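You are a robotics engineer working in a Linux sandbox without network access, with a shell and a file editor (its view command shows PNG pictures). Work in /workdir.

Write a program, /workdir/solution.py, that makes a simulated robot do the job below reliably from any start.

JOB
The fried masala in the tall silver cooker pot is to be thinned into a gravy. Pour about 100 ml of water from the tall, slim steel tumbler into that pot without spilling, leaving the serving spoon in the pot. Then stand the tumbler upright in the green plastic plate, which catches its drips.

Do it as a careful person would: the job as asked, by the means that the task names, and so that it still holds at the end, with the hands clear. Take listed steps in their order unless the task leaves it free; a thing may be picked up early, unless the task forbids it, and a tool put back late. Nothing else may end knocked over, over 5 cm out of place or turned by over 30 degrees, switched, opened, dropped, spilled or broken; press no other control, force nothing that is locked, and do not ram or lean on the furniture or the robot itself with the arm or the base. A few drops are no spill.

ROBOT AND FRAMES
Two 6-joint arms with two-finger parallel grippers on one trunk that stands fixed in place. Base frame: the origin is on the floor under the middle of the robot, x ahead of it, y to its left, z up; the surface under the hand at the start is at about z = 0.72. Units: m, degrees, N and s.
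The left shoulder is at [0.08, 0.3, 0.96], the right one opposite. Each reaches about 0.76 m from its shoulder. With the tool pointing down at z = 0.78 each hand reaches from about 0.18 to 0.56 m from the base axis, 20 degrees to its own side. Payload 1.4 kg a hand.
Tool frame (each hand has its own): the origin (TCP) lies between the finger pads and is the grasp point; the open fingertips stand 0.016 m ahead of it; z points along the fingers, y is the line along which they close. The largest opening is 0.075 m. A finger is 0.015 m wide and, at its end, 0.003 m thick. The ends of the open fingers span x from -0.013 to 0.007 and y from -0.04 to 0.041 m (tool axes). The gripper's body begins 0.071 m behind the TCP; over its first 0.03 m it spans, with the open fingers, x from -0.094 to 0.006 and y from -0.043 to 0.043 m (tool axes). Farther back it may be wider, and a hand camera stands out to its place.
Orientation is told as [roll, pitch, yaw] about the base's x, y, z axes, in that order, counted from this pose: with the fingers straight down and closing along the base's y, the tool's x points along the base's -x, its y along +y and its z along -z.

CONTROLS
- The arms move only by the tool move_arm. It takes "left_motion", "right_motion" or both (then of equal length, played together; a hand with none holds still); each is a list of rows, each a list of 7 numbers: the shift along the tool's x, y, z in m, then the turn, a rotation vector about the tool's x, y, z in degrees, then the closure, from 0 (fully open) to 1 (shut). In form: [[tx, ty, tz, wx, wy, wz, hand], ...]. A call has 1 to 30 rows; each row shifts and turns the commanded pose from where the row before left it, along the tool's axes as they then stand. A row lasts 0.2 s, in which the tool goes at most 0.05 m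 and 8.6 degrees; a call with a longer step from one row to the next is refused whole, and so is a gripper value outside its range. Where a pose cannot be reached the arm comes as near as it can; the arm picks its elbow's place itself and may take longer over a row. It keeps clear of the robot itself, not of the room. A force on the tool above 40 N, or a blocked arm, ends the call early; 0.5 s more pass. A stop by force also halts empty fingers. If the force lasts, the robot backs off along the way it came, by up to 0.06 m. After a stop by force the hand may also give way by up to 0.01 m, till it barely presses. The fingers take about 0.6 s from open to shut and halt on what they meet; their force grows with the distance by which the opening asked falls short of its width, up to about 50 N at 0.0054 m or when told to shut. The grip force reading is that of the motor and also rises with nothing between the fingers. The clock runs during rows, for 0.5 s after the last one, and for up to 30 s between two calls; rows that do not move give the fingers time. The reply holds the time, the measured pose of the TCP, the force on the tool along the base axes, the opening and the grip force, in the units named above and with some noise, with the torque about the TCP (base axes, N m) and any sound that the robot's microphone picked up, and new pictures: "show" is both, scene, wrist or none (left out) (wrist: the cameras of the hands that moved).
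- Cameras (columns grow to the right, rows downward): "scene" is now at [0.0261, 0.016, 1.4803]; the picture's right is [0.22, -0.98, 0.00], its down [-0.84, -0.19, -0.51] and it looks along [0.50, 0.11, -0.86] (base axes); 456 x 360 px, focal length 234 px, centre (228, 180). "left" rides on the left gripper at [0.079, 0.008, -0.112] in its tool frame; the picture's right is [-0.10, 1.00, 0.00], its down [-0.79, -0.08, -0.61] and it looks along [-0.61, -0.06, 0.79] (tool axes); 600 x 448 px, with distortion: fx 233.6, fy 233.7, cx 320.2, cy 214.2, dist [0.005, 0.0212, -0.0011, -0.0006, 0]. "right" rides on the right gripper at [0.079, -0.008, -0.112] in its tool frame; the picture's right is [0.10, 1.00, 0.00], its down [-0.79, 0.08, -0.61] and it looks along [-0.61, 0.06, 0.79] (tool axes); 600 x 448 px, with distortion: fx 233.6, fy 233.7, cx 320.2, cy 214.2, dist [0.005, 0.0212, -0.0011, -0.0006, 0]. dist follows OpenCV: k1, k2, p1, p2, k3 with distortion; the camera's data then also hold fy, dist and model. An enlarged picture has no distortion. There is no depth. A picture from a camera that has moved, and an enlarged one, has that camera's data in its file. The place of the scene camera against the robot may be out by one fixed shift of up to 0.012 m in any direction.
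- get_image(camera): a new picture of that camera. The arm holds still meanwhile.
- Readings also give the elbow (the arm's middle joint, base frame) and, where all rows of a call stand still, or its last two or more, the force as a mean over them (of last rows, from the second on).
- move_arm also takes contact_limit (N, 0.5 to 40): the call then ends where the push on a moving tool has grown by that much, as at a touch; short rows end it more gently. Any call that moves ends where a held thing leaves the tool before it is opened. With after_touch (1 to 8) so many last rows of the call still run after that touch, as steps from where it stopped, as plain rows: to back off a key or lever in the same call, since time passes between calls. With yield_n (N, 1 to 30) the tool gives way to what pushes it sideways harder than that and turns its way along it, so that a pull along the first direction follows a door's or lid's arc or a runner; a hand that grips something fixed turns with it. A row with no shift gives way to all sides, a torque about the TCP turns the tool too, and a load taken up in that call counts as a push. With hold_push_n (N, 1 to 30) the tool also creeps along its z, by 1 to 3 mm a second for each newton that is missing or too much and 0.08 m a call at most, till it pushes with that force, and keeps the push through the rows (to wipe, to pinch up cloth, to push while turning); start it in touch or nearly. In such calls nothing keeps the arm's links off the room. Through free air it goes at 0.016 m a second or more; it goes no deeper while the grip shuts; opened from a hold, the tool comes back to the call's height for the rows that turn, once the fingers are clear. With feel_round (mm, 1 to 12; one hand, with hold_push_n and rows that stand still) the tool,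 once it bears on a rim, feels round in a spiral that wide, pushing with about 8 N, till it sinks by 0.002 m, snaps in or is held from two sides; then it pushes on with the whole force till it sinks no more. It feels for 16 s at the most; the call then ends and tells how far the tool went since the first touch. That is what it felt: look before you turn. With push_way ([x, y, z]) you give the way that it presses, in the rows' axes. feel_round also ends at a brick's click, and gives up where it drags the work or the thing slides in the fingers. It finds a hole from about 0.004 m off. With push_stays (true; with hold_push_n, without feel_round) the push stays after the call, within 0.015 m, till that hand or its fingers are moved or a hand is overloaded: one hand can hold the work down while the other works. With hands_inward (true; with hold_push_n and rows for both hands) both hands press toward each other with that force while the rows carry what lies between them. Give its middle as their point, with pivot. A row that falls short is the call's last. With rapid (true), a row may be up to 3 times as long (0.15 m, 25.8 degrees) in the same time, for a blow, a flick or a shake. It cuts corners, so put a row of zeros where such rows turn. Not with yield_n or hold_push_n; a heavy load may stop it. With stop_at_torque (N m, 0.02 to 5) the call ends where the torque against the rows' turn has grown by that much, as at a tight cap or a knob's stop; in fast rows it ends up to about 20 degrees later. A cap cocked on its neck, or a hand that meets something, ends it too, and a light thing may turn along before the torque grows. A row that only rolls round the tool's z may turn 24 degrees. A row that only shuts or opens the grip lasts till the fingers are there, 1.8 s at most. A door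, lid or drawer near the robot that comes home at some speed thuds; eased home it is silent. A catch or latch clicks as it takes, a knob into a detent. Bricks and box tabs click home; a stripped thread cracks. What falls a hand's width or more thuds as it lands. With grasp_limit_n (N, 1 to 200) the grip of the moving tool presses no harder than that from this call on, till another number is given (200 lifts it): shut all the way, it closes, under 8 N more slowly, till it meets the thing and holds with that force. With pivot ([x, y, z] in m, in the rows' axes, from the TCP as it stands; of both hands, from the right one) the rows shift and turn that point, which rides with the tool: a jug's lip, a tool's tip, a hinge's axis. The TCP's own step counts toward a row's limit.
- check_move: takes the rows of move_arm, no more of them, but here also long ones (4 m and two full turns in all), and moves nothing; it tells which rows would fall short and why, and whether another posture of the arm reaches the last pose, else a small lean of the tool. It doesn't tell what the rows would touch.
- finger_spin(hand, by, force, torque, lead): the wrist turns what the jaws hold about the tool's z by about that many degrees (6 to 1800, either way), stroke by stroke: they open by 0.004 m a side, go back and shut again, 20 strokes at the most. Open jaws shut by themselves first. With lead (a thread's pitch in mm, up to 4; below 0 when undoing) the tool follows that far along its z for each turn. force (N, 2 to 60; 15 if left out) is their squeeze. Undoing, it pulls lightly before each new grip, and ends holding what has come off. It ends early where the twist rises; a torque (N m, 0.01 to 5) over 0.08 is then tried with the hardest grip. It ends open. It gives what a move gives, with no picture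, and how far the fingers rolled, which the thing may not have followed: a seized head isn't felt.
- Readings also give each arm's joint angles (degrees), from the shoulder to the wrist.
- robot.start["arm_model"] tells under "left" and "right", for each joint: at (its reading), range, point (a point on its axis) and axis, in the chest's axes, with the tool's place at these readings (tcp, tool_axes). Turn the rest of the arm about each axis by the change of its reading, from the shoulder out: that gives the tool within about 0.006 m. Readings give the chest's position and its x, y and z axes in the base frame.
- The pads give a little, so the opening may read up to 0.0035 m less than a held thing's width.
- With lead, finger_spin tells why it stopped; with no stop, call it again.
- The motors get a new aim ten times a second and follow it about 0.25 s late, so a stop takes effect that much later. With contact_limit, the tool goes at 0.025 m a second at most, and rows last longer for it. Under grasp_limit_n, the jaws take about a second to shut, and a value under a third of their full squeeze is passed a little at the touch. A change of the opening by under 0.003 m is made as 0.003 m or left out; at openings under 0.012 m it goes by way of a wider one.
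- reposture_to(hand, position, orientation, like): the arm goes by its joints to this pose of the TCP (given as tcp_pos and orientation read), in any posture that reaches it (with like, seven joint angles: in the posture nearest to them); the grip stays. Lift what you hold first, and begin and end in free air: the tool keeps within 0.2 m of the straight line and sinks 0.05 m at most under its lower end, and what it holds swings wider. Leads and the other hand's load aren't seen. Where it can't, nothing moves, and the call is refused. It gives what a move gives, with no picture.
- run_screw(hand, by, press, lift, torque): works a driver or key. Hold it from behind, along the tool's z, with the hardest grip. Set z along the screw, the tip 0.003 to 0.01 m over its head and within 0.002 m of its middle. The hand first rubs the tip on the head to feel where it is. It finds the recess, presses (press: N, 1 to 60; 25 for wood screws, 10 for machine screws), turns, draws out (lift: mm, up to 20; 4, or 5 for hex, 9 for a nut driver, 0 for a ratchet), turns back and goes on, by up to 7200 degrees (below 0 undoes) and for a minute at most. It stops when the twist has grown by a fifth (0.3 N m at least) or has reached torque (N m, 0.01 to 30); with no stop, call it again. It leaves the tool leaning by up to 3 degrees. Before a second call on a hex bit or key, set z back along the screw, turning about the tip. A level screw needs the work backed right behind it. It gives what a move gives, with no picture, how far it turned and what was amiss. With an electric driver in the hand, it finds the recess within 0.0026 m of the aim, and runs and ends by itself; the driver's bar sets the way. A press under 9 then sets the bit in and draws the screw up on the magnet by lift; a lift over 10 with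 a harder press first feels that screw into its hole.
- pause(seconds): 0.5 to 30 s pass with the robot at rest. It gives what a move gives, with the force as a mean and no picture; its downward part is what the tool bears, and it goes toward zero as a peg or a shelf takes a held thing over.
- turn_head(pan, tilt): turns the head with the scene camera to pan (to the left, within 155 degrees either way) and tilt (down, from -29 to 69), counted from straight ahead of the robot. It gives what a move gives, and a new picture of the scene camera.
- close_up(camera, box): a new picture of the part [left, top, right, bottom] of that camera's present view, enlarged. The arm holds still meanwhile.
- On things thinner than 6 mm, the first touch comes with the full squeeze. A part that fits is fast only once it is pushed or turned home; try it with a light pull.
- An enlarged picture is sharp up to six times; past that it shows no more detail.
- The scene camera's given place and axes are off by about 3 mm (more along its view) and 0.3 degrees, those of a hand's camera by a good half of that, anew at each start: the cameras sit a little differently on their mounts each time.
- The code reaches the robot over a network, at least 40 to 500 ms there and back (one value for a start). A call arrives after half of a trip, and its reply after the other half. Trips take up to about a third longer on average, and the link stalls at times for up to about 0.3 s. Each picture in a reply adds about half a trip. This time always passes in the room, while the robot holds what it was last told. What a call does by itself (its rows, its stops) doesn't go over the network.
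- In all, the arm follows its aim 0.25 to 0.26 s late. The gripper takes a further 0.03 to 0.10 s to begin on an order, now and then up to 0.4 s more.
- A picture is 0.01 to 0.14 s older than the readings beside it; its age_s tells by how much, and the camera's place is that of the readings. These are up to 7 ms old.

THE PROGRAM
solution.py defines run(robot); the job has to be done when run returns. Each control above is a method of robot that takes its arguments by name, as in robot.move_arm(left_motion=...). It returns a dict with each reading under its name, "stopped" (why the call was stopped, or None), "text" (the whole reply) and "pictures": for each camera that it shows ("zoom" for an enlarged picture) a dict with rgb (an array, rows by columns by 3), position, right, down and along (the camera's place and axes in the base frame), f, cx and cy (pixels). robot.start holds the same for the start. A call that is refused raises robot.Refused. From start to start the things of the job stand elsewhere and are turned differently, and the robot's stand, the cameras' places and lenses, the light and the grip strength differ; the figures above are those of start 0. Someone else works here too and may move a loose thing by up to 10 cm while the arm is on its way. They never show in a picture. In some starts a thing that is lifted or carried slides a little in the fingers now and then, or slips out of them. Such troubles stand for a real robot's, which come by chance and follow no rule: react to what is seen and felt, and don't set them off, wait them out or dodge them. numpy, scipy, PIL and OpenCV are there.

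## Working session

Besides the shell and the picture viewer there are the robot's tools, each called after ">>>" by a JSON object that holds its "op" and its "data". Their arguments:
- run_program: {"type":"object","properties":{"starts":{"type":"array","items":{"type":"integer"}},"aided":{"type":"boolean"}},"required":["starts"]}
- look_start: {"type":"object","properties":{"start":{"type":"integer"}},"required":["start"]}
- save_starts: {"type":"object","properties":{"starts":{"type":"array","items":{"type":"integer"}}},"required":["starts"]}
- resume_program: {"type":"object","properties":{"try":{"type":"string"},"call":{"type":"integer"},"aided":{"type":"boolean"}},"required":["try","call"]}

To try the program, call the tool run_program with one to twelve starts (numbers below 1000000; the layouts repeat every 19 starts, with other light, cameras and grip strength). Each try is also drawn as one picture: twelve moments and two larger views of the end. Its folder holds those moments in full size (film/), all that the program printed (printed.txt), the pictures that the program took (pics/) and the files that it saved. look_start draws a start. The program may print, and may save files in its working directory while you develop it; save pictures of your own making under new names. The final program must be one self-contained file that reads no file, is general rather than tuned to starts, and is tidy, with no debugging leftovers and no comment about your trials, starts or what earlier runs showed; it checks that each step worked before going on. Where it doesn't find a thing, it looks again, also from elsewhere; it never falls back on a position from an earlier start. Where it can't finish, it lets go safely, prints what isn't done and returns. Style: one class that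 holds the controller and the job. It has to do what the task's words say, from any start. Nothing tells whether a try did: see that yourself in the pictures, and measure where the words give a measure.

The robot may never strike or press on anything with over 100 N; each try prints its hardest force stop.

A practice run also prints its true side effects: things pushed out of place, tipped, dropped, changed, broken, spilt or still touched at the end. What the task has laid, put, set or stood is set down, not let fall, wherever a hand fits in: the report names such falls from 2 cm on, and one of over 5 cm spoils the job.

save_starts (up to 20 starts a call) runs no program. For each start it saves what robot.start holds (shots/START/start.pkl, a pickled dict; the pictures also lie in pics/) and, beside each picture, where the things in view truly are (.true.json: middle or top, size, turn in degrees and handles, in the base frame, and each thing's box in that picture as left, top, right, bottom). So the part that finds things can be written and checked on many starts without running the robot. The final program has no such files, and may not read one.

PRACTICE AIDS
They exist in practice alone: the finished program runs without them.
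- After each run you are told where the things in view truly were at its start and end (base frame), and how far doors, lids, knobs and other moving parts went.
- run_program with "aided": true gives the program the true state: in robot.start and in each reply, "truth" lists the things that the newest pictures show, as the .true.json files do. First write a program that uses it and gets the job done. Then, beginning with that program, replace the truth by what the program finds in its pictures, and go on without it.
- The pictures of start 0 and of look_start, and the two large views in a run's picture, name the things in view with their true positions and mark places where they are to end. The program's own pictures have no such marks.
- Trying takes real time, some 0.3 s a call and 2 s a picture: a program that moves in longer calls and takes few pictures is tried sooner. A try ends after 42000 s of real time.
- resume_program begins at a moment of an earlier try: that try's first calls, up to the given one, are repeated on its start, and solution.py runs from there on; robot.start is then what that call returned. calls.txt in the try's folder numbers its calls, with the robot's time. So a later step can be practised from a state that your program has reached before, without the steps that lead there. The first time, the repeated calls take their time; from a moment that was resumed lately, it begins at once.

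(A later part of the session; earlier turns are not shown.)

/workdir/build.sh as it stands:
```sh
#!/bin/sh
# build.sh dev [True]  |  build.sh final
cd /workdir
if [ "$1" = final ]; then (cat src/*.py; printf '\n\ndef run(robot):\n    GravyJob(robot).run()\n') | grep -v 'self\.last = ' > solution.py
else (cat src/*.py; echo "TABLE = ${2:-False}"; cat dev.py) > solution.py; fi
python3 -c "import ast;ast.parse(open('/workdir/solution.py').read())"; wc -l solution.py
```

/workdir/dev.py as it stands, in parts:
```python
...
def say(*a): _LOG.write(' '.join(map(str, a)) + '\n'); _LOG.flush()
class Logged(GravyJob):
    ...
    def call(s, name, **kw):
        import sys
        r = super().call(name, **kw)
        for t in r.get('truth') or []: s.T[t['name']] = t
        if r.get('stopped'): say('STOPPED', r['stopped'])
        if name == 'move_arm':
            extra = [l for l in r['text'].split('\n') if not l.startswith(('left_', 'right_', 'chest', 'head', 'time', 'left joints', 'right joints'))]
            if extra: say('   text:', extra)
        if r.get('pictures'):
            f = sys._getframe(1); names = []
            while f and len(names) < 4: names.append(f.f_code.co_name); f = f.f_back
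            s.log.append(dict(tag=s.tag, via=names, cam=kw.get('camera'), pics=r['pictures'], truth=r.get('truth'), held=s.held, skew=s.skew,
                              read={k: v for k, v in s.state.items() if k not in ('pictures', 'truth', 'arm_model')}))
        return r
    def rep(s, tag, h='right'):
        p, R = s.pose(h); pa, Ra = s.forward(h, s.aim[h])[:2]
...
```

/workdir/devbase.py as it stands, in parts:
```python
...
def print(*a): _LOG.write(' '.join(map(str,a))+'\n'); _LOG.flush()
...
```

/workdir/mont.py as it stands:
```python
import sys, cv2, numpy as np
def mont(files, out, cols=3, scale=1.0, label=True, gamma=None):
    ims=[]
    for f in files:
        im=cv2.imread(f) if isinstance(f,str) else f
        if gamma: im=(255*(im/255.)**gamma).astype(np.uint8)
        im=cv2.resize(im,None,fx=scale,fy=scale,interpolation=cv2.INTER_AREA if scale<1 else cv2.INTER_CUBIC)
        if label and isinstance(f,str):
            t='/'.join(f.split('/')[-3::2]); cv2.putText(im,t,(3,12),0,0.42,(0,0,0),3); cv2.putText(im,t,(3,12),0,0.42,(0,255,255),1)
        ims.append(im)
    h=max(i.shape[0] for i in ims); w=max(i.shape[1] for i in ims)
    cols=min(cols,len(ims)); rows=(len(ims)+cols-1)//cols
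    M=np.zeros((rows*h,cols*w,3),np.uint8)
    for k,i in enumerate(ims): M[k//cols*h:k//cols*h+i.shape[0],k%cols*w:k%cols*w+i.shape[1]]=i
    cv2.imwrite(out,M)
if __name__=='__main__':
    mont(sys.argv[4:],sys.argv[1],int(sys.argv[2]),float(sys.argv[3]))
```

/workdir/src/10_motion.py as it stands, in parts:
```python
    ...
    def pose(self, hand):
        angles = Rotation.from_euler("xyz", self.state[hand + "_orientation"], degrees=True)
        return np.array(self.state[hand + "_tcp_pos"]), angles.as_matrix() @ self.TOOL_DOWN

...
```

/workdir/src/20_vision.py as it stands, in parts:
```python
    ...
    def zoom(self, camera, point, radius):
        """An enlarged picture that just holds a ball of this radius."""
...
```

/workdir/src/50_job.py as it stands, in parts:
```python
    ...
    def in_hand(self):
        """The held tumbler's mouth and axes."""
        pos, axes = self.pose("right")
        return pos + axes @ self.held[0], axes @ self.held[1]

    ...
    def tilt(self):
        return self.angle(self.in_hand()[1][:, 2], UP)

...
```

>>> {"op": "run_program", "data": {"starts": [0,1,2], "aided": true}}

```text
start 0: the program ran to its end; ended at 185 s after 97 calls; force stops 0; side effects: none; picture: runs/009_start0/film.png
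truly, at the start (base frame, m): steel tumbler middle [0.542, 0.008, 0.784], turned 51.0 degrees; pressure cooker pot middle [0.58, 0.25, 0.788], turned 90.0 degrees; green plastic plate middle [0.539, -0.197, 0.729], turned -37.0 degrees; steel serving spoon middle [0.597, 0.282, 0.812], turned 61.0 degrees; eggshell half middle [0.729, 0.109, 0.732], turned -150.0 degrees; aluminium cover plate middle [0.808, -0.265, 0.801], turned -90.0 degrees; eggshell half middle [0.776, 0.189, 0.732], turned 110.0 degrees; eggshell half middle [0.763, 0.143, 0.732], turned 160.0 degrees; black iron pot middle [0.808, -0.265, 0.764], turned -90.0 degrees; spent match middle [0.725, 0.06, 0.721], turned -35.0 degrees
truly, at the end (base frame, m): steel tumbler middle [0.547, -0.19, 0.788], turned 47.0 degrees; pressure cooker pot middle [0.58, 0.25, 0.788], turned 90.0 degrees; green plastic plate middle [0.539, -0.197, 0.729], turned -37.0 degrees; steel serving spoon middle [0.594, 0.283, 0.813], turned 58.0 degrees; steel mixing bowl middle [0.78, -0.57, 0.751], turned -90.0 degrees
truly, parts that move: power key slides from 0 (shut) to 2 (open) mm: -0 at the start, -0 to -0 on the way, -0 at the end; black gas knob turns from 0 (shut) to 160 (open) degrees: 0 at the start, 0 to 0 on the way, 0 at the end; plus key slides from 0 (shut) to 2 (open) mm: -0 at the start, -0 to -0 on the way, -0 at the end
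Poured 102 ml into the pot.
The tumbler stands in the plate.

start 1: the program ran to its end; ended at 140 s after 98 calls; force stops 0; side effects: none; picture: runs/009_start1/film.png
truly, at the start (base frame, m): steel tumbler middle [0.64, -0.043, 0.784], turned 133.0 degrees; pressure cooker pot middle [0.58, 0.15, 0.788], turned 90.0 degrees; green plastic plate middle [0.475, -0.247, 0.729], turned -1.0 degrees; steel serving spoon middle [0.597, 0.182, 0.812], turned 61.0 degrees; matchbox middle [0.772, 0.378, 0.727], turned -42.0 degrees; aluminium cover plate middle [0.808, -0.365, 0.801], turned -90.0 degrees; open soya chunk packet middle [0.785, -0.196, 0.734]; soya chunk middle [0.789, -0.204, 0.728], turned 108.0 degrees; black iron pot middle [0.808, -0.365, 0.764], turned -90.0 degrees
truly, at the end (base frame, m): steel tumbler middle [0.478, -0.249, 0.788], turned 124.0 degrees; pressure cooker pot middle [0.58, 0.15, 0.788], turned 90.0 degrees; green plastic plate middle [0.475, -0.247, 0.729], turned -1.0 degrees; aluminium cover plate middle [0.808, -0.365, 0.801], turned -90.0 degrees; black iron pot middle [0.808, -0.365, 0.764], turned -90.0 degrees
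truly, parts that move: power key slides from 0 (shut) to 2 (open) mm: -0 at the start, -0 to -0 on the way, -0 at the end; black gas knob turns from 0 (shut) to 160 (open) degrees: 0 at the start, 0 to 0 on the way, 0 at the end; plus key slides from 0 (shut) to 2 (open) mm: -0 at the start, -0 to -0 on the way, -0 at the end; minus key slides from 0 (shut) to 2 (open) mm: -0 at the start, -0 to -0 on the way, -0 at the end
Poured 103 ml into the pot.
The tumbler stands in the plate.

start 2: the program ran to its end; ended at 158 s after 101 calls; force stops 0; side effects: none; picture: runs/009_start2/film.png
truly, at the start (base frame, m): steel tumbler middle [0.678, -0.045, 0.784], turned -119.0 degrees; pressure cooker pot middle [0.58, 0.2, 0.788], turned 90.0 degrees; green plastic plate middle [0.492, -0.173, 0.729], turned -167.0 degrees; steel serving spoon middle [0.597, 0.232, 0.812], turned 61.0 degrees; aluminium cover plate middle [0.808, -0.315, 0.801], turned -90.0 degrees; matchbox middle [0.772, 0.428, 0.727], turned -42.0 degrees; black iron pot middle [0.808, -0.315, 0.764], turned -90.0 degrees; eggshell half middle [0.729, 0.059, 0.732], turned -150.0 degrees; eggshell half middle [0.776, 0.139, 0.732], turned 110.0 degrees; soya chunk middle [0.789, -0.154, 0.728], turned 108.0 degrees; open soya chunk packet middle [0.785, -0.146, 0.734]; eggshell half middle [0.763, 0.093, 0.732], turned 160.0 degrees
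truly, at the end (base frame, m): steel tumbler middle [0.491, -0.165, 0.788], turned -99.0 degrees; pressure cooker pot middle [0.58, 0.2, 0.788], turned 90.0 degrees; green plastic plate middle [0.492, -0.173, 0.729], turned -167.0 degrees; aluminium cover plate middle [0.808, -0.315, 0.801], turned -90.0 degrees; steel mixing bowl middle [0.78, -0.62, 0.751], turned -90.0 degrees
truly, parts that move: power key slides from 0 (shut) to 2 (open) mm: -0 at the start, -0 to -0 on the way, -0 at the end; plus key slides from 0 (shut) to 2 (open) mm: -0 at the start, -0 to -0 on the way, -0 at the end; black gas knob turns from 0 (shut) to 160 (open) degrees: 0 at the start, 0 to 0 on the way, 0 at the end; minus key slides from 0 (shut) to 2 (open) mm: -0 at the start, -0 to -0 on the way, -0 at the end
Poured 105 ml into the pot.
The tumbler stands in the plate.
```

```bash
cd /workdir; cat runs/009_start0/dev.txt | cut -c1-230
```

```text
search pot [0.56 0.  ] [0.5775 0.2546]
search plate [0.56 0.  ] [ 0.5357 -0.1951]
search tumbler [0.56 0.  ] [0.5409 0.0091]
search tumbler [0.541 0.009] None
  glide t=22.9 p=[ 0.4779 -0.0311  0.8017] err=[-0.7 -0.2 -0.3] rot=[-0.   0.1 -0.1] dq=[ 0.08 -0.13  0.17  0.06  0.21  0.1 ] q=[ 33.  40. 131. -60.  90.   0.] w=0.0749
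  settle t=22.9 p=[ 0.4779 -0.0311  0.8017] err=[-0.7 -0.2 -0.3] rot=[-0.   0.1 -0.1] dq=[ 0.08 -0.13  0.17  0.06  0.21  0.1 ] q=[ 33.  40. 131. -60.  90.   0.] w=0.0749
outline sight_standing d [10.  -5.3 -2.8] lean [-2.6 -1.9] score 0.61 tool [-70.3  -2.7  61.7] mouth [0.5492 0.0112 0.8451] true [0.542, 0.008, 0.784] 0
  glide t=27.1 p=[ 0.5068 -0.016   0.7852] err=[-0.8  1.7 -1. ] rot=[0.  0.3 0.2] dq=[ 0.19  0.16 -0.19  0.33 -0.09  0.18] q=[ 33.  48. 122. -61.  91.  -2.] w=0.0749
  settle t=28.4 p=[ 0.5084 -0.0192  0.7863] err=[ 0.8 -1.5  0.1] rot=[-0.   0.  -0.1] dq=[-0.21  0.06  0.01 -0.07 -0.09 -0.02] q=[ 32.  48. 122. -61.  91.  -2.] w=0.0749
outline sight_standing d [ 0.7 -1.8  2. ] lean [ 0.  -0.7] score 0.62 tool [-72.7  -0.1  27.9] mouth [0.5493 0.0101 0.8458] true [0.542, 0.008, 0.784] 0
  glide t=32.1 p=[ 0.5321 -0.0072  0.7893] err=[ 1.  -2.4  1.8] rot=[ 0.3 -0.4 -0.2] dq=[-0.26 -0.18  0.32 -0.59 -0.07  0.04] q=[ 32.  50. 116. -58.  91.  -2.] w=0.0749
  settle t=33.5 p=[ 0.5308 -0.0046  0.7872] err=[-0.3  0.2 -0.3] rot=[-0.1 -0.2  0.1] dq=[ 0.04  0.22  0.02 -0.29  0.03 -0.26] q=[ 32.  51. 115. -58.  91.  -3.] w=0.0749
outline sight_standing d [0.  3.8 1.2] lean [0.1 0.1] score 0.59 tool [-63.1   3.1   4.1] mouth [0.5475 0.0132 0.8456] true [0.542, 0.008, 0.784] 0
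  glide t=36.9 p=[0.5469 0.011  0.7879] err=[-0.7  0.7 -0.8] rot=[-0.2 -0.3  0.4] dq=[ 0.12  0.22  0.05 -0.43 -0.16 -0.32] q=[ 33.  53. 109. -54.  91.  -3.] w=0.0749
  settle t=39.6 p=[0.5478 0.0094 0.7873] err=[ 0.2 -0.9 -1.4] rot=[-0.1  0.2 -0.1] dq=[-0.08  0.12 -0.15  0.27  0.04 -0.02] q=[ 33.  53. 109. -53.  91.  -2.] w=0.0749
outline sight_standing d [ 0.  -2.   1.4] lean [0.1 0.4] score 0.55 tool [-56.5  -1.2 -16.9] mouth [0.5487 0.0117 0.8462] true [0.542, 0.008, 0.784] 0
  glide t=47.2 p=[0.5496 0.0084 0.8164] err=[ 1.8 -0.3 -0.9] rot=[ 0.   0.  -0.1] dq=[-0.13  0.42 -0.44  0.02 -0.02  0.02] q=[ 33.  48. 110. -49.  91.  -2.] w=0.0608
outline sight_held d [-1.6  0.2  1. ] lean [ 0.8 -1.1] score 0.61 tool [-56.4  -1.1 -19.8] mouth [0.5482 0.0094 0.8762] true [0.542, 0.008, 0.812] 1
  glide t=51.6 p=[0.5481 0.0066 0.9606] err=[ 0.3 -2.1 -4.4] rot=[-0.2  0.4  0.1] dq=[-0.23  0.27  0.32 -0.19 -0.32  0.02] q=[ 33.  27. 104. -22.  91.  -2.] w=0.0608
search pot [0.577 0.255] [0.5776 0.2547]
plan [0.5888 0.2564] {'azimuth': np.float64(51.4537351243849), 'twist': 12, 'back': 0.02, 'offset': array([-0.012, -0.03 ])}
  glide t=55.9 p=[0.5352 0.1283 0.9483] err=[ 0.9 -3.   2.4] rot=[-0.1  0.4 -0.4] dq=[-0.27 -0.42 -0.1   0.82  0.06  0.24] q=[ 37.  43.  79. -10.  67. -13.] w=0.0608
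  glide t=59.5 p=[0.6114 0.1664 0.9518] err=[-1.1 -2.   3.4] rot=[0.4 0.5 0. ] dq=[-0.12 -0.9   0.81  0.23 -0.38  0.53] q=[ 43.  63.  44.   4.  88. -52.] w=0.0605
search pot [0.578 0.255] [0.5777 0.2552]
   rim [-11.5   6.   -6.4] 0.67
   rim [-0.2 -0.   0.1] 0.73
water 140.6 score 0.74 eps [ 1.8 -0.9] D 0.216 true tilt 44
   rim [-11.3   5.1  -5.8] 0.68
   rim [-0.2  0.   0.2] 0.74
water 139.1 score 0.7 eps [ 1.7 -0.9] D 0.176 true tilt 44
outline sight_held d [0.8 0.4 0.2] lean [ 0.6 -1.6] score 0.58 tool [-56.3  -1.3 -20.5] mouth [0.5767 0.1936 0.9923] true [0.606, 0.164, 0.942] 44
search pot [0.578 0.255] [0.5774 0.2552]
  glide t=82.9 p=[0.6282 0.1801 0.9403] err=[ 0.2 -0.3  2.9] rot=[0.3 0.5 0.1] dq=[-0.16 -0.11 -0.6   1.01 -0.44  0.43] q=[ 45.  74.  30.   5.  98. -68.] w=0.0605
  glide t=91.2 p=[0.6273 0.1821 0.9306] err=[1.1 0.2 8.4] rot=[ 1.1 -0.2 -0. ] dq=[-0.17 -0.53 -0.31  0.03 -0.3   0.52] q=[ 46.  74.  39.  -8. 103. -80.] w=0.0605
  glide t=92.6 p=[0.6271 0.1822 0.9326] err=[ 1.2  0.1 10.5] rot=[ 1.  -0.4 -0.3] dq=[-0.05 -0.5  -0.46  0.1   0.11  0.49] q=[ 47.  74.  39.  -9. 104. -81.] w=0.0605
  glide t=101.5 p=[0.613  0.1684 0.9539] err=[0.7 1.  5.1] rot=[ 0.3 -0.8 -0. ] dq=[ 0.14 -0.11 -0.12 -0.49  0.21 -0.33] q=[ 43.  64.  42.   6.  90. -53.] w=0.0589
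tip goal 75.93 reached 76.11
   rim [-4.8  8.7 -2.7] 0.68
   rim [-0.2 -0.1  0.1] 0.74
water 61.1 score 0.76 eps [1.1 0.3] D 0.211 true tilt 46
outline sight_held d [ 3.  -0.3  1. ] lean [-0.1  1.8] score 0.54 tool [-59.1  -1.5 -16.6] mouth [0.5802 0.2008 0.9946] true [0.608, 0.17, 0.945] 46
search pot [0.578 0.255] [0.5774 0.2559]
  glide t=115.0 p=[0.6258 0.1787 0.9249] err=[0.1 0.1 1.6] rot=[0.3 0.8 0.1] dq=[-0.1  -0.26 -0.42  1.03 -0.44  0.79] q=[ 46.  72.  43.  -9. 100. -78.] w=0.0577
  glide t=118.5 p=[0.6253 0.1789 0.9236] err=[ 1.  -0.8  1.7] rot=[0.  0.7 0. ] dq=[-0.17 -0.11 -0.57  1.22 -0.29  0.51] q=[ 46.  72.  44. -12. 102. -84.] w=0.0577
  glide t=119.9 p=[0.6249 0.1794 0.9235] err=[ 0.9 -0.5  1.3] rot=[-0.1  0.7  0.2] dq=[-0.16 -0.19 -0.55  1.32 -0.47  0.33] q=[ 46.  72.  44. -13. 102. -85.] w=0.0577
  glide t=129.2 p=[0.6111 0.1645 0.9455] err=[-0.3  0.  -2.6] rot=[-0.2  0.2 -0.3] dq=[ 0.08  0.54 -0.6   0.45  0.37  0.01] q=[ 43.  63.  46.   2.  89. -53.] w=0.0577
tip goal 79.58 reached 79.65
   rim [-9.2  8.6 -3.3] 0.66
   rim [-0.2 -0.1  0.2] 0.74
water 37.8 score 0.55 eps [ 0.1 -1.9] D 0.213 true tilt 46
  glide t=144.4 p=[0.5652 0.1241 0.9706] err=[-0.1 -1.3 -4.4] rot=[-0.6  0.5  0. ] dq=[-0.11  0.38 -0.14  0.64  0.01 -0.23] q=[ 35.  47.  66.  -1.  65. -14.] w=0.0577
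search plate [ 0.536 -0.195] [ 0.5352 -0.1943]
  glide t=152.2 p=[ 0.539  -0.1945  0.827 ] err=[-0.4 -0.6 -2.1] rot=[-0.3  0.4  0. ] dq=[-0.01  0.16 -0.1   0.51  0.16 -0.18] q=[ 14.  34. 133. -58.  93.  -3.] w=0.0577
  settle t=153.5 p=[ 0.5402 -0.1935  0.8294] err=[0.8 0.4 0.3] rot=[ 0.1 -0.1  0.1] dq=[ 0.09  0.06 -0.1   0.01 -0.04  0.02] q=[ 14.  34. 133. -58.  92.  -3.] w=0.0577
outline sight_held d [ 0.9 -0.4  0.8] lean [-1.  -0.7] score 0.49 tool [-59.9  -1.  -16.7] mouth [ 0.5437 -0.1895  0.8913] true [0.539, -0.192, 0.831] 3
search plate [ 0.535 -0.194] [ 0.5347 -0.1933]
  glide t=158.7 p=[ 0.5385 -0.1929  0.8091] err=[0.1 0.8 0.7] rot=[-0.1  0.2 -0. ] dq=[ 0.18 -0.16 -0.12  0.49  0.17  0.07] q=[ 14.  38. 133. -60.  92.  -2.] w=0.0577
  glide t=160.0 p=[ 0.5384 -0.1936  0.8061] err=[0.  0.1 1.7] rot=[-0.   0.1 -0.1] dq=[ 0.08 -0.38 -0.02  0.4   0.17  0.07] q=[ 14.  39. 133. -61.  92.  -2.] w=0.0577
  glide t=161.4 p=[ 0.5388 -0.1929  0.8017] err=[0.4 0.8 1.3] rot=[-0.   0.1 -0. ] dq=[ 0.18 -0.3  -0.19  0.6   0.17  0.07] q=[ 14.  40. 132. -62.  92.  -2.] w=0.0577
  glide t=162.8 p=[ 0.5384 -0.1935  0.7977] err=[0.  0.2 1.3] rot=[-0.   0.1 -0.1] dq=[ 0.08 -0.23 -0.04  0.39  0.17  0.07] q=[ 14.  41. 132. -63.  92.  -2.] w=0.0577
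  glide t=164.1 p=[ 0.5387 -0.1931  0.794 ] err=[0.3 0.6 1.6] rot=[-0.   0.1 -0. ] dq=[ 0.08 -0.37 -0.09  0.46  0.07  0.07] q=[ 14.  42. 132. -64.  92.  -2.] w=0.0577
  glide t=165.5 p=[ 0.5384 -0.194   0.7897] err=[ 0.  -0.3  1.3] rot=[-0.   0.2 -0.1] dq=[-0.02 -0.4  -0.01  0.62  0.07  0.07] q=[ 13.  43. 132. -64.  92.  -2.] w=0.0577
  glide t=166.9 p=[ 0.5398 -0.1935  0.7871] err=[1.4 0.2 2.7] rot=[ 0.1 -0.1 -0. ] dq=[-0.02 -0.44 -0.22  0.47  0.07  0.07] q=[ 13.  44. 132. -65.  92.  -2.] w=0.0577
  glide t=168.2 p=[ 0.5409 -0.1928  0.7872] err=[2.5 0.9 6.8] rot=[ 0.2 -0.8  0. ] dq=[ 0.08 -0.78 -0.12  0.    0.07  0.07] q=[ 14.  44. 132. -66.  92.  -2.] w=0.0577
  glide t=169.6 p=[ 0.5437 -0.1918  0.787 ] err=[ 5.3  1.9 10.6] rot=[ 0.5 -1.8  0. ] dq=[ 0.08 -0.82 -0.2  -0.77  0.07  0.07] q=[ 14.  45. 131. -68.  92.  -2.] w=0.0577
  glide t=177.9 p=[ 0.471  -0.2065  0.9292] err=[0.5 1.2 1.8] rot=[ 0.5 -0.6  0.1] dq=[-0.02 -0.33  0.43 -0.86 -0.31  0.13] q=[ 14.   4. 123.   4.  91.  -2.] w=0.0749
search plate [ 0.535 -0.194] [ 0.5353 -0.1952]
search tumbler [ 0.535 -0.195] [ 0.5486 -0.1912]
```

View /workdir/runs/009_start0/film.png

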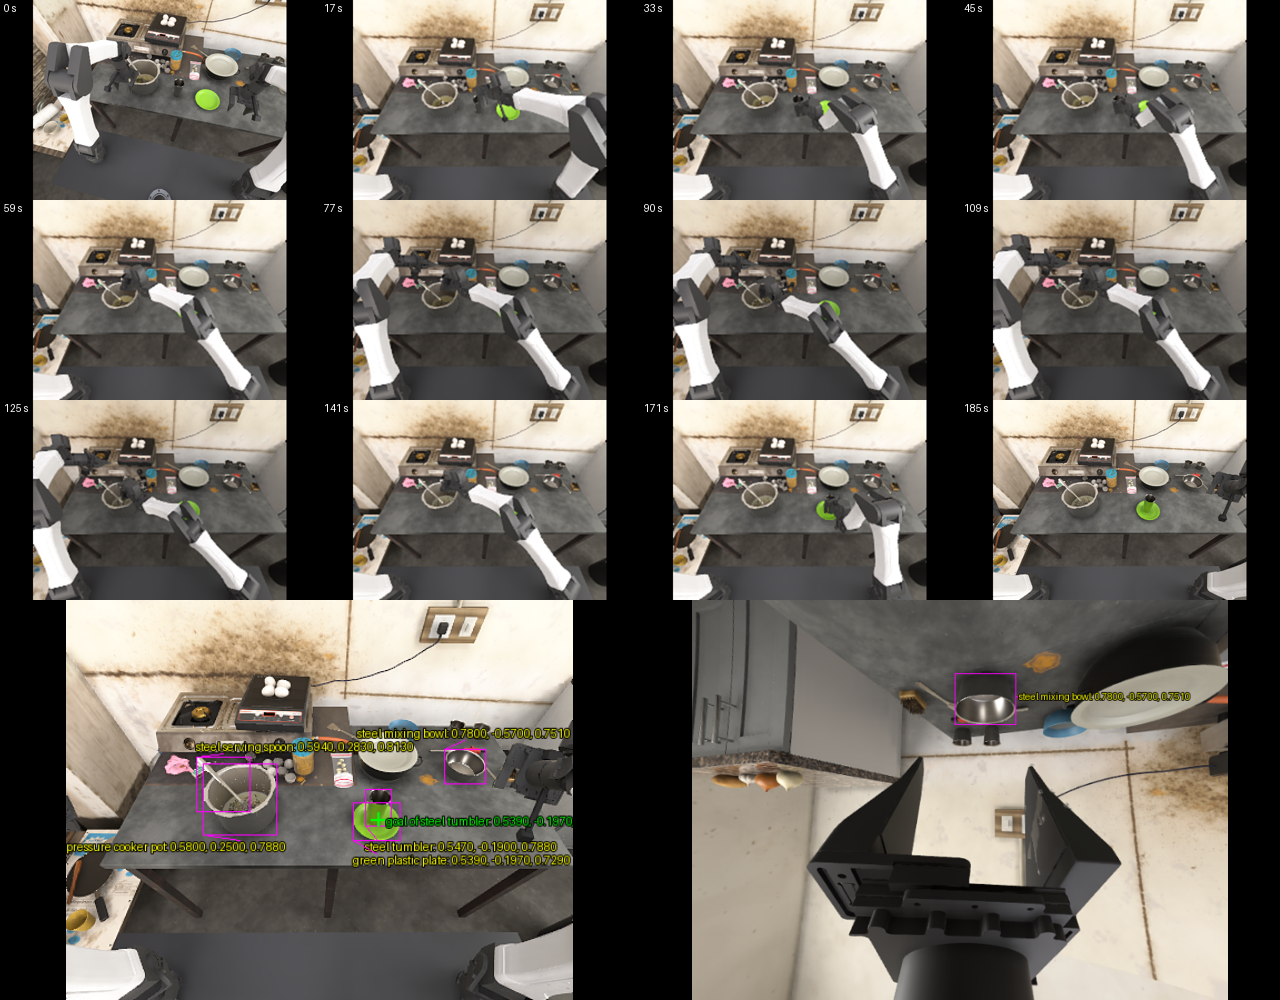

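```bash
cd /workdir; for s in 1 2; do echo == $s; cat runs/009_start$s/dev.txt | grep -v '^  settle' | cut -c1-200 | sed 's/ rot=.*q=/ q=/' ; done; ls runs/009_start0 runs/009_start0/film; ls runs/009_start0/pics | grep png | tr '\n' ' '
```

```text
== 1
search pot [0.56 0.  ] [0.5874 0.1523]
search plate [0.56 0.  ] [ 0.4841 -0.2499]
search tumbler [0.56 0.  ] [ 0.652  -0.0438]
search tumbler [ 0.652 -0.044] None
  glide t=14.4 p=[ 0.5799 -0.058   0.8031] err=[0.5 0.4 1.1] q=[ 29.  49. 108. -44. 106.   7.] w=0.0749
outline sight_standing d [-1.6  3.9 -5.3] lean [2.  0.9] score 0.55 tool [-66.1   1.9  54. ] mouth [ 0.6509 -0.042   0.8426] true [0.64, -0.043, 0.784] 0
  glide t=19.1 p=[ 0.5976 -0.052   0.7877] err=[-1.3 -1.  -0. ] q=[ 28.  54. 102. -43. 105.   8.] w=0.0749
outline sight_standing d [-5.1 -3.4 -3.1] lean [ 0.9 -0.4] score 0.48 tool [-64.5  -4.4  24.4] mouth [ 0.6466 -0.0476  0.8396] true [0.64, -0.043, 0.784] 0
  glide t=22.6 p=[ 0.6199 -0.0511  0.786 ] err=[-0.2 -0.8  1.7] q=[ 27.  57.  95. -40. 103.   9.] w=0.0749
outline sight_standing d [1.5 0.  1. ] lean [-0.6 -1.3] score 0.55 tool [-61.1   1.6   5. ] mouth [ 0.6468 -0.0471  0.841 ] true [0.64, -0.043, 0.784] 0
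  glide t=25.3 p=[ 0.6421 -0.0464  0.7868] err=[-1.  -0.8  1.5] q=[ 26.  60.  88. -36. 103.   9.] w=0.0749
outline sight_standing d [-0.3  0.3  0.6] lean [-0.6 -1.1] score 0.5 tool [-54.3   1.9 -19.4] mouth [ 0.6466 -0.047   0.8419] true [0.64, -0.043, 0.784] 0
  glide t=33.4 p=[ 0.6446 -0.0486  0.8081] err=[ 0.2 -1.9 -6.3] q=[ 26.  57.  87. -32. 103.   8.] w=0.0611
outline sight_held d [ 0.2 -1.3  1. ] lean [ 0.  -1.7] score 0.62 tool [-55.   0. -20.] mouth [ 0.6472 -0.0507  0.8665] true [0.64, -0.046, 0.807] 1
  glide t=36.9 p=[ 0.6458 -0.0486  0.9578] err=[ 1.4 -1.9 -7.2] q=[ 26.  41.  79.  -7. 103.   8.] w=0.0611
search pot [0.587 0.152] [0.5874 0.1524]
plan [0.5821 0.1516] {'azimuth': np.float64(45.86632425351082), 'twist': 15, 'back': 0.0, 'offset': array([-0.0073, -0.0222])}
  glide t=40.5 p=[0.5401 0.0495 0.9461] err=[ 1.  -2.4 -1.1] q=[ 29.  36.  88.  -6.  61. -12.] w=0.0606
  glide t=43.7 p=[0.6208 0.0806 0.9486] err=[ 0.9 -1.3 -0.9] q=[ 36.  52.  60.   6.  87. -48.] w=0.0606
search pot [0.587 0.152] [0.5868 0.1525]
   rim [-0.4 -1.   6. ] 0.7
   rim [-0.1  0.1  0.1] 0.72
water 147.9 score 0.88 eps [-2.6  2.9] D 0.204 true tilt 47
   rim [-0.3 -0.3  6.6] 0.68
   rim [-0.1  0.1  0.2] 0.7
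water 147.1 score 0.84 eps [-2.6  2.8] D 0.166 true tilt 47
outline sight_held d [-1.2  0.3  2.4] lean [-1.7 -0.9] score 0.56 tool [-56.4   1.9 -22.8] mouth [0.5916 0.1121 0.9913] true [0.62, 0.081, 0.949] 47
search pot [0.587 0.152] [0.5863 0.1527]
  glide t=60.2 p=[0.6241 0.0793 0.9391] err=[ 0.4 -0.5  0.7] q=[ 39.  53.  64.  -1.  97. -59.] w=0.0606
  glide t=67.7 p=[0.6244 0.0807 0.9266] err=[ 2.2 -0.4  4.2] q=[ 41.  55.  70. -13. 104. -71.] w=0.0603
  glide t=68.7 p=[0.6246 0.0794 0.9266] err=[ 2.5 -1.8  4.2] q=[ 41.  55.  70. -13. 105. -72.] w=0.0603
  glide t=76.8 p=[0.6246 0.0816 0.9459] err=[ 2.8  0.  -1.8] q=[ 36.  53.  58.   7.  88. -47.] w=0.0603
tip goal 74.8 reached 74.96
   rim [ 5.6 -1.2  7.2] 0.64
   rim [-0.2 -0.1  0.3] 0.65
water 71.7 score 0.73 eps [-1.3  3.5] D 0.2 true tilt 46
outline sight_held d [ 1.2 -0.2 -1.9] lean [0.1 0.2] score 0.65 tool [-55.3   1.5 -20.8] mouth [0.5983 0.1129 0.989 ] true [0.623, 0.084, 0.948] 46
search pot [0.587 0.152] [0.5864 0.1536]
  glide t=86.1 p=[0.6215 0.0809 0.9252] err=[ 0.9 -0.2  0.8] q=[ 41.  54.  70. -12. 103. -69.] w=0.0603
  glide t=89.6 p=[0.6207 0.0806 0.924 ] err=[ 1.5 -1.8  1.5] q=[ 42.  55.  72. -16. 106. -75.] w=0.0603
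  glide t=90.6 p=[0.6206 0.0808 0.9243] err=[ 1.7 -1.8  1.8] q=[ 42.  55.  72. -16. 106. -76.] w=0.0603
  glide t=99.1 p=[0.6219 0.0812 0.9486] err=[ 1.9 -0.4 -0.5] q=[ 36.  53.  58.   7.  87. -47.] w=0.0603
tip goal 78.77 reached 78.77
   rim [ 4.4 -0.3  8.6] 0.66
   rim [-0.3 -0.1  0.3] 0.66
water 44.7 score 0.62 eps [-1.5  3.3] D 0.203 true tilt 46
  glide t=111.5 p=[0.5741 0.0448 0.969 ] err=[ 1.3 -2.5 -6. ] q=[ 26.  42.  71.   7.  58. -12.] w=0.0603
search plate [ 0.484 -0.25 ] [ 0.484 -0.25 ]
  glide t=117.7 p=[ 0.475  -0.2541  0.8246] err=[-0.7 -2.7 -2.3] q=[  5.  24. 148. -57.  87.   3.] w=0.0603
outline sight_held d [ 0.2 -0.8 -0.1] lean [0.1 0.5] score 0.55 tool [-55.5   0.7 -20.1] mouth [ 0.4805 -0.2548  0.886 ] true [0.473, -0.253, 0.829] 2
search plate [ 0.484 -0.25 ] [ 0.4832 -0.2488]
  glide t=121.8 p=[ 0.4748 -0.2498  0.8082] err=[-0.7  0.8  1.2] q=[  6.  30. 149. -66.  88.   4.] w=0.0603
  glide t=122.8 p=[ 0.4751 -0.2495  0.8052] err=[-0.3  1.1  2.2] q=[  6.  31. 149. -67.  88.   4.] w=0.0603
  glide t=123.8 p=[ 0.4738 -0.2497  0.8007] err=[-1.6  0.9  1.7] q=[  6.  32. 149. -68.  88.   4.] w=0.0603
  glide t=124.8 p=[ 0.4741 -0.2499  0.796 ] err=[-1.3  0.7  1. ] q=[  6.  34. 149. -70.  88.   4.] w=0.0603
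  glide t=125.8 p=[ 0.4748 -0.2497  0.7931] err=[-0.6  0.9  2.1] q=[  6.  35. 149. -70.  88.   4.] w=0.0603
  glide t=126.8 p=[ 0.4748 -0.2486  0.7895] err=[-0.6  2.   2.5] q=[  6.  36. 149. -72.  88.   4.] w=0.0603
  glide t=127.8 p=[ 0.4755 -0.2485  0.7862] err=[0.1 2.1 3.2] q=[  6.  37. 148. -73.  88.   4.] w=0.0603
  glide t=128.8 p=[ 0.4785 -0.2482  0.7856] err=[3.1 2.4 6.6] q=[  6.  38. 148. -75.  88.   4.] w=0.0603
  glide t=129.8 p=[ 0.4807 -0.2484  0.7858] err=[ 5.3  2.2 10.8] q=[  6.  39. 148. -75.  88.   4.] w=0.0603
  glide t=136.9 p=[ 0.411  -0.2558  0.9289] err=[5.4 1.1 3. ] q=[  6.  -9. 134.   9.  89.   2.] w=0.0749
search plate [ 0.484 -0.25 ] [ 0.4837 -0.2495]
search tumbler [ 0.484 -0.25 ] [ 0.4913 -0.253 ]
== 2
search pot [0.56 0.  ] [0.5722 0.1975]
search plate [0.56 0.  ] [ 0.486  -0.1742]
search tumbler [0.56 0.  ] [ 0.6732 -0.0472]
search tumbler [ 0.673 -0.047] None
  glide t=16.4 p=[ 0.5988 -0.0434  0.803 ] err=[-0.5  0.5  1. ] q=[ 33.  54.  95. -34. 123.  15.] w=0.0749
outline sight_standing d [7.  8.7 2. ] lean [-1.3 -2.7] score 0.64 tool [-72.1   9.7  56.6] mouth [ 0.6779 -0.0375  0.8499] true [0.678, -0.045, 0.784] 0
  glide t=19.7 p=[ 0.6278 -0.0357  0.7907] err=[-0.3  0.6  0.4] q=[ 33.  62.  86. -35. 124.  12.] w=0.0749
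outline sight_standing d [ 0.3 -2.3  0.7] lean [ 0.1 -1.2] score 0.64 tool [-71.   -2.9  27.7] mouth [ 0.6764 -0.0395  0.8494] true [0.678, -0.045, 0.784] 0
  glide t=22.6 p=[ 0.6536 -0.0381  0.7922] err=[-0.6  1.6  2.3] q=[ 31.  65.  78. -33. 122.  10.] w=0.0749
outline sight_standing d [-0.2  0.8  1.6] lean [0.1 0.5] score 0.57 tool [-63.9   0.3   4.2] mouth [ 0.6766 -0.0387  0.8491] true [0.678, -0.045, 0.784] 0
  glide t=26.4 p=[ 0.6776 -0.0411  0.7925] err=[ 1.5 -1.2  1. ] q=[ 30.  69.  70. -30. 121.   9.] w=0.0749
outline sight_standing d [-0.9  3.1  1.6] lean [0.3 1. ] score 0.55 tool [-55.6   1.9 -16.8] mouth [ 0.6764 -0.0358  0.8491] true [0.678, -0.045, 0.784] 0
  glide t=33.8 p=[ 0.6749 -0.0404  0.8126] err=[-0.7 -1.6 -7.4] q=[ 30.  66.  71. -27. 121.   9.] w=0.0605
outline sight_held d [-0.5 -1.   0.8] lean [1.1 1.3] score 0.59 tool [-57.4  -0.2 -17.4] mouth [ 0.6755 -0.0389  0.8725] true [0.676, -0.047, 0.805] 1
  glide t=37.5 p=[ 0.6756 -0.0402  0.9544] err=[  0.   -1.4 -10.6] q=[ 30.  52.  64.  -4. 121.   9.] w=0.0605
search pot [0.572 0.198] [0.5722 0.197 ]
plan [0.5783 0.2073] {'azimuth': np.float64(49.40521983009559), 'twist': 15, 'back': 0.0, 'offset': array([-0.0059, -0.0226])}
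  glide t=42.5 p=[0.5446 0.1043 0.9446] err=[-0.2 -1.1 -1.8] q=[ 34.  42.  85. -18.  62. -14.] w=0.0605
  glide t=45.5 p=[0.6222 0.1368 0.949 ] err=[ 0.6 -2.4 -0.1] q=[ 39.  58.  53.  -0.  81. -53.] w=0.0605
search pot [0.572 0.197] [0.5724 0.1975]
   rim [ -9.9   0.6 -14.5] 0.63
   rim [-0.   0.1  0.2] 0.67
water 134.3 score 0.8 eps [-0.1 -2.9] D 0.224 true tilt 44
   rim [-10.2   0.  -14.2] 0.59
   rim [ 0.   0.2 -0.1] 0.65
water 133.6 score 0.78 eps [-0.2 -2.9] D 0.186 true tilt 44
outline sight_held d [ 0.4  0.5 -0.2] lean [-0.3 -0.2] score 0.63 tool [-57.3   0.6 -17.2] mouth [0.5873 0.165  0.9893] true [0.623, 0.129, 0.94] 44
search pot [0.572 0.197] [0.5721 0.1972]
  glide t=63.9 p=[0.6236 0.1358 0.9368] err=[ 0.4 -1.8 -0.9] q=[ 41.  59.  58.  -7.  90. -68.] w=0.0605
  glide t=71.6 p=[0.6211 0.1387 0.9243] err=[ 0.2 -0.8  1.7] q=[ 43.  61.  63. -16.  96. -81.] w=0.0605
  glide t=72.7 p=[0.6207 0.1386 0.9244] err=[-0.1 -1.   2. ] q=[ 43.  61.  63. -17.  96. -81.] w=0.0605
  glide t=73.8 p=[0.6208 0.1388 0.9257] err=[ 0.1 -0.9  3.4] q=[ 43.  61.  63. -17.  96. -82.] w=0.0605
  glide t=82.3 p=[0.6221 0.1394 0.949 ] err=[ 0.4  0.5 -0.6] q=[ 39.  59.  53.  -0.  82. -53.] w=0.0601
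tip goal 76.82 reached 77.34
   rim [ -6.3   2.2 -10.9] 0.51
   rim [-0.1 -0.1 -0. ] 0.55
water 63.4 score 0.68 eps [ 0.  -3.4] D 0.219 true tilt 45
outline sight_held d [ 0.5 -0.4  0.9] lean [0.3 0.3] score 0.63 tool [-58.4  -0.  -16.7] mouth [0.5877 0.1682 0.9913] true [0.622, 0.133, 0.941] 45
search pot [0.572 0.197] [0.573  0.1962]
  glide t=92.5 p=[0.6223 0.1361 0.9223] err=[ 0.4 -1.8 -1.9] q=[ 42.  60.  63. -15.  94. -78.] w=0.0601
  glide t=97.2 p=[0.6193 0.1379 0.9191] err=[-0.3 -2.  -2.8] q=[ 43.  62.  65. -20.  98. -86.] w=0.0601
  glide t=98.2 p=[0.6192 0.1386 0.9208] err=[-0.1 -1.6 -1.1] q=[ 44.  62.  65. -20.  98. -87.] w=0.0601
  glide t=107.2 p=[0.6209 0.1375 0.9429] err=[-0.8 -0.6 -5.9] q=[ 39.  59.  54.  -1.  82. -53.] w=0.0601
tip goal 82.22 reached 82.49
   rim [ -7.    3.1 -11.9] 0.5
   rim [-0.2 -0.1 -0.1] 0.56
water 29.4 score 0.43 eps [-0.3 -3.6] D 0.224 true tilt 45
   rim [ -9.4   2.5 -13. ] 0.49
   rim [-0.1 -0.  -0.4] 0.53
water 29.3 score 0.47 eps [-0.4 -3.5] D 0.184 true tilt 45
  glide t=125.5 p=[0.575  0.0981 0.9652] err=[ 1.  -2.  -9.8] q=[ 31.  46.  73.  -9.  59. -13.] w=0.0601
search plate [ 0.486 -0.174] [ 0.486  -0.1742]
  glide t=131.6 p=[ 0.4848 -0.1715  0.8265] err=[-4.  -5.2 -5.9] q=[ 17.  32. 146. -72.  91.  -2.] w=0.0601
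outline sight_held d [-0.3 -0.5 -0.7] lean [ 0.3 -0.3] score 0.61 tool [-57.6  -0.8 -17. ] mouth [ 0.486  -0.1633  0.8939] true [0.484, -0.168, 0.832] 3
search plate [ 0.486 -0.174] [ 0.4855 -0.1735]
  glide t=137.3 p=[ 0.4904 -0.1641  0.8145] err=[1.4 1.7 1.4] q=[ 18.  38. 145. -77.  92.  -2.] w=0.0601
  glide t=138.4 p=[ 0.49   -0.1637  0.8122] err=[1.1 2.1 3.1] q=[ 18.  39. 145. -78.  92.  -2.] w=0.0601
  glide t=139.5 p=[ 0.4891 -0.1637  0.8071] err=[0.2 2.1 2. ] q=[ 18.  40. 144. -79.  92.  -2.] w=0.0601
  glide t=140.5 p=[ 0.489  -0.1637  0.8029] err=[0.1 2.1 1.8] q=[ 18.  41. 144. -80.  92.  -2.] w=0.0601
  glide t=141.6 p=[ 0.4882 -0.1636  0.798 ] err=[-0.7  2.2  0.9] q=[ 18.  42. 144. -81.  92.  -2.] w=0.0601
  glide t=142.6 p=[ 0.4878 -0.1631  0.7938] err=[-1.1  2.7  0.7] q=[ 19.  44. 144. -82.  92.  -2.] w=0.0601
  glide t=143.7 p=[ 0.4874 -0.1637  0.7902] err=[-1.5  2.1  1.1] q=[ 18.  45. 144. -83.  92.  -2.] w=0.0601
  glide t=144.7 p=[ 0.4889 -0.1628  0.7904] err=[-0.   3.   5.3] q=[ 19.  46. 144. -85.  92.  -2.] w=0.0601
  glide t=145.8 p=[ 0.4904 -0.1623  0.7901] err=[1.5 3.5 9. ] q=[ 19.  47. 143. -86.  92.  -2.] w=0.0601
  glide t=153.2 p=[ 0.4213 -0.1835  0.9324] err=[2.9 1.1 2.1] q=[ 18.  -6. 133.   2.  91.  -1.] w=0.0749
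search plate [ 0.486 -0.174] [ 0.4841 -0.174 ]
search tumbler [ 0.484 -0.174] [ 0.4889 -0.1674]
runs/009_start0:
calls.txt
dev.txt
film
film.png
log.pkl
pics
printed.txt
solution.py

runs/009_start0/film:
00_0s.png
01_17s.png
02_33s.png
03_45s.png
04_59s.png
05_77s.png
06_90s.png
07_109s.png
08_125s.png
09_141s.png
10_171s.png
11_185s.png
000_left.png 000_right.png 000_scene.png 003_scene.png 004_zoom.png 005_zoom.png 006_zoom.png 007_zoom.png 008_zoom.png 009_zoom.png 012_zoom.png 013_zoom.png 014_zoom.png 015_zoom.png 016_zoom.png 019_zoom.png 023_zoom.png 027_zoom.png 032_zoom.png 037_zoom.png 040_zoom.png 041_zoom.png 045_zoom.png 046_zoom.png 050_zoom.png 051_zoom.png 055_zoom.png 056_zoom.png 057_zoom.png 059_zoom.png 060_zoom.png 073_zoom.png 074_zoom.png 075_zoom.png 077_zoom.png 078_zoom.png 089_zoom.png 090_zoom.png 094_zoom.png 095_zoom.png 099_zoom.png 100_zoom.png 101_zoom.png 118_zoom.png 119_zoom.png 120_zoom.png 121_zoom.png 
```

```bash
cd /workdir; python3 - <<'E'
import cv2,numpy as np
from mont import mont
R='runs/009_start0/'
ims=[]
for f in ['film/05_77s.png','film/06_90s.png','film/08_125s.png']:
    im=cv2.imread(R+f); print(im.shape); h,w=im.shape[:2]
    c=im[int(h*.3):int(h*.62),int(w*.2):int(w*.56)]
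    ims.append(cv2.resize(c,(600,448),interpolation=cv2.INTER_CUBIC))
for f in ['046_zoom','050_zoom','059_zoom','060_zoom','074_zoom','077_zoom']:
    ims.append(cv2.resize(cv2.imread(R+'pics/'+f+'.png'),(600,448)))
mont(ims,'pics/a.png',3,0.8)
E
```

```text
(400, 640, 3)
(400, 640, 3)
(400, 640, 3)
```

View /workdir/pics/a.png

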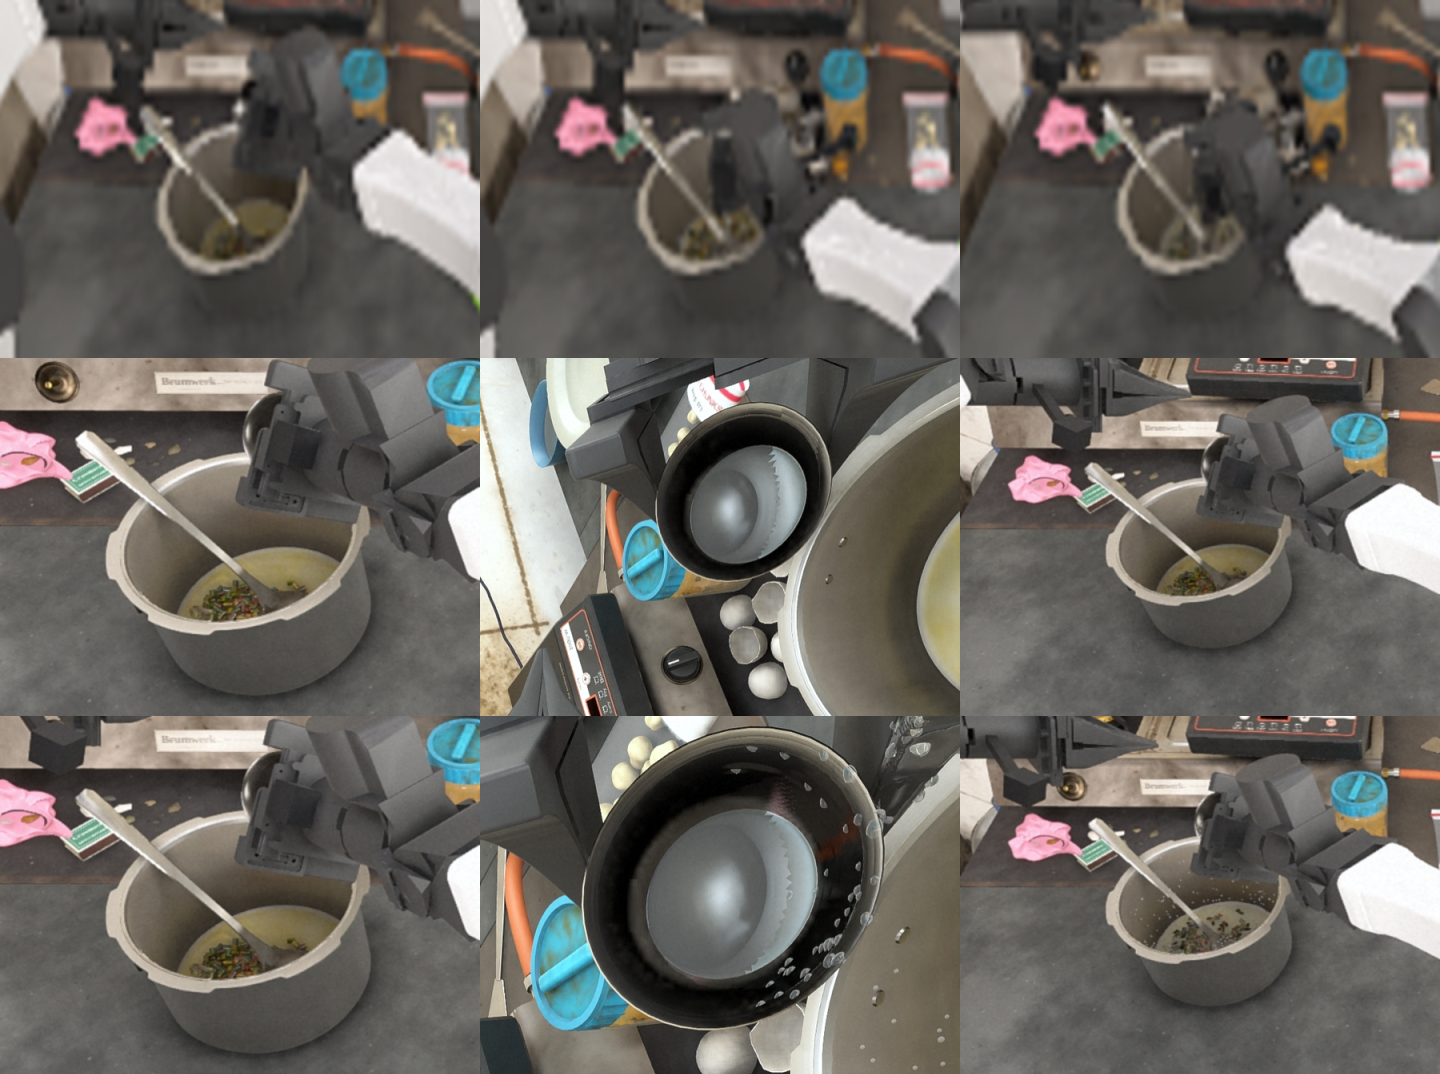

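```bash
cd /workdir; python3 - <<'E'
s=open('dev.py').read()
s=s.replace("""        return r
    def rep(""","""        if PEEK and name == 'pause' and kw.get('seconds', 0) >= 3:
            p = s.pose('right')[0]; s.tag = 'peek'
            s.zoom('scene', p, 0.13); s.call('get_image', camera='left'); s.call('get_image', camera='right'); s.tag = ''
            say('PEEK force', s.state['right_contact_force'], 'true', s.T.get('steel tumbler'), 'read', s.in_hand()[0] - 0.064 * s.in_hand()[1][:, 2], s.tilt())
        return r
    def rep(""",1)
open('dev.py','w').write(s)
b=open('build.sh').read()
b=b.replace('echo "TABLE = ${2:-False}";','echo "TABLE = ${2:-False}; PEEK = ${3:-False}";')
open('build.sh','w').write(b)
E
./build.sh dev False True; grep -n "" runs/009_start0/calls.txt | sed -n 40,65p | cut -c1-160
```

```text
965 solution.py
40:40 67.5 s pause
41:41 68.0 s close_up
42:42 69.3 s close_up
43:43 72.0 s move_arm
44:44 74.0 s pause
45:45 74.4 s close_up
46:46 75.7 s close_up
47:47 77.5 s close_up
48:48 79.2 s close_up
49:49 79.8 s close_up
50:50 82.9 s move_arm
51:51 89.8 s move_arm
52:52 91.2 s move_arm
53:53 92.6 s move_arm
54:54 97.5 s pause
55:55 101.5 s move_arm
56:56 103.0 s move_arm
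57:57 105.0 s pause
58:58 105.4 s close_up
59:59 106.6 s close_up
60:60 108.5 s close_up
61:61 110.2 s close_up
62:62 110.9 s close_up
63:63 115.0 s move_arm
64:64 118.5 s move_arm
65:65 119.9 s move_arm
```

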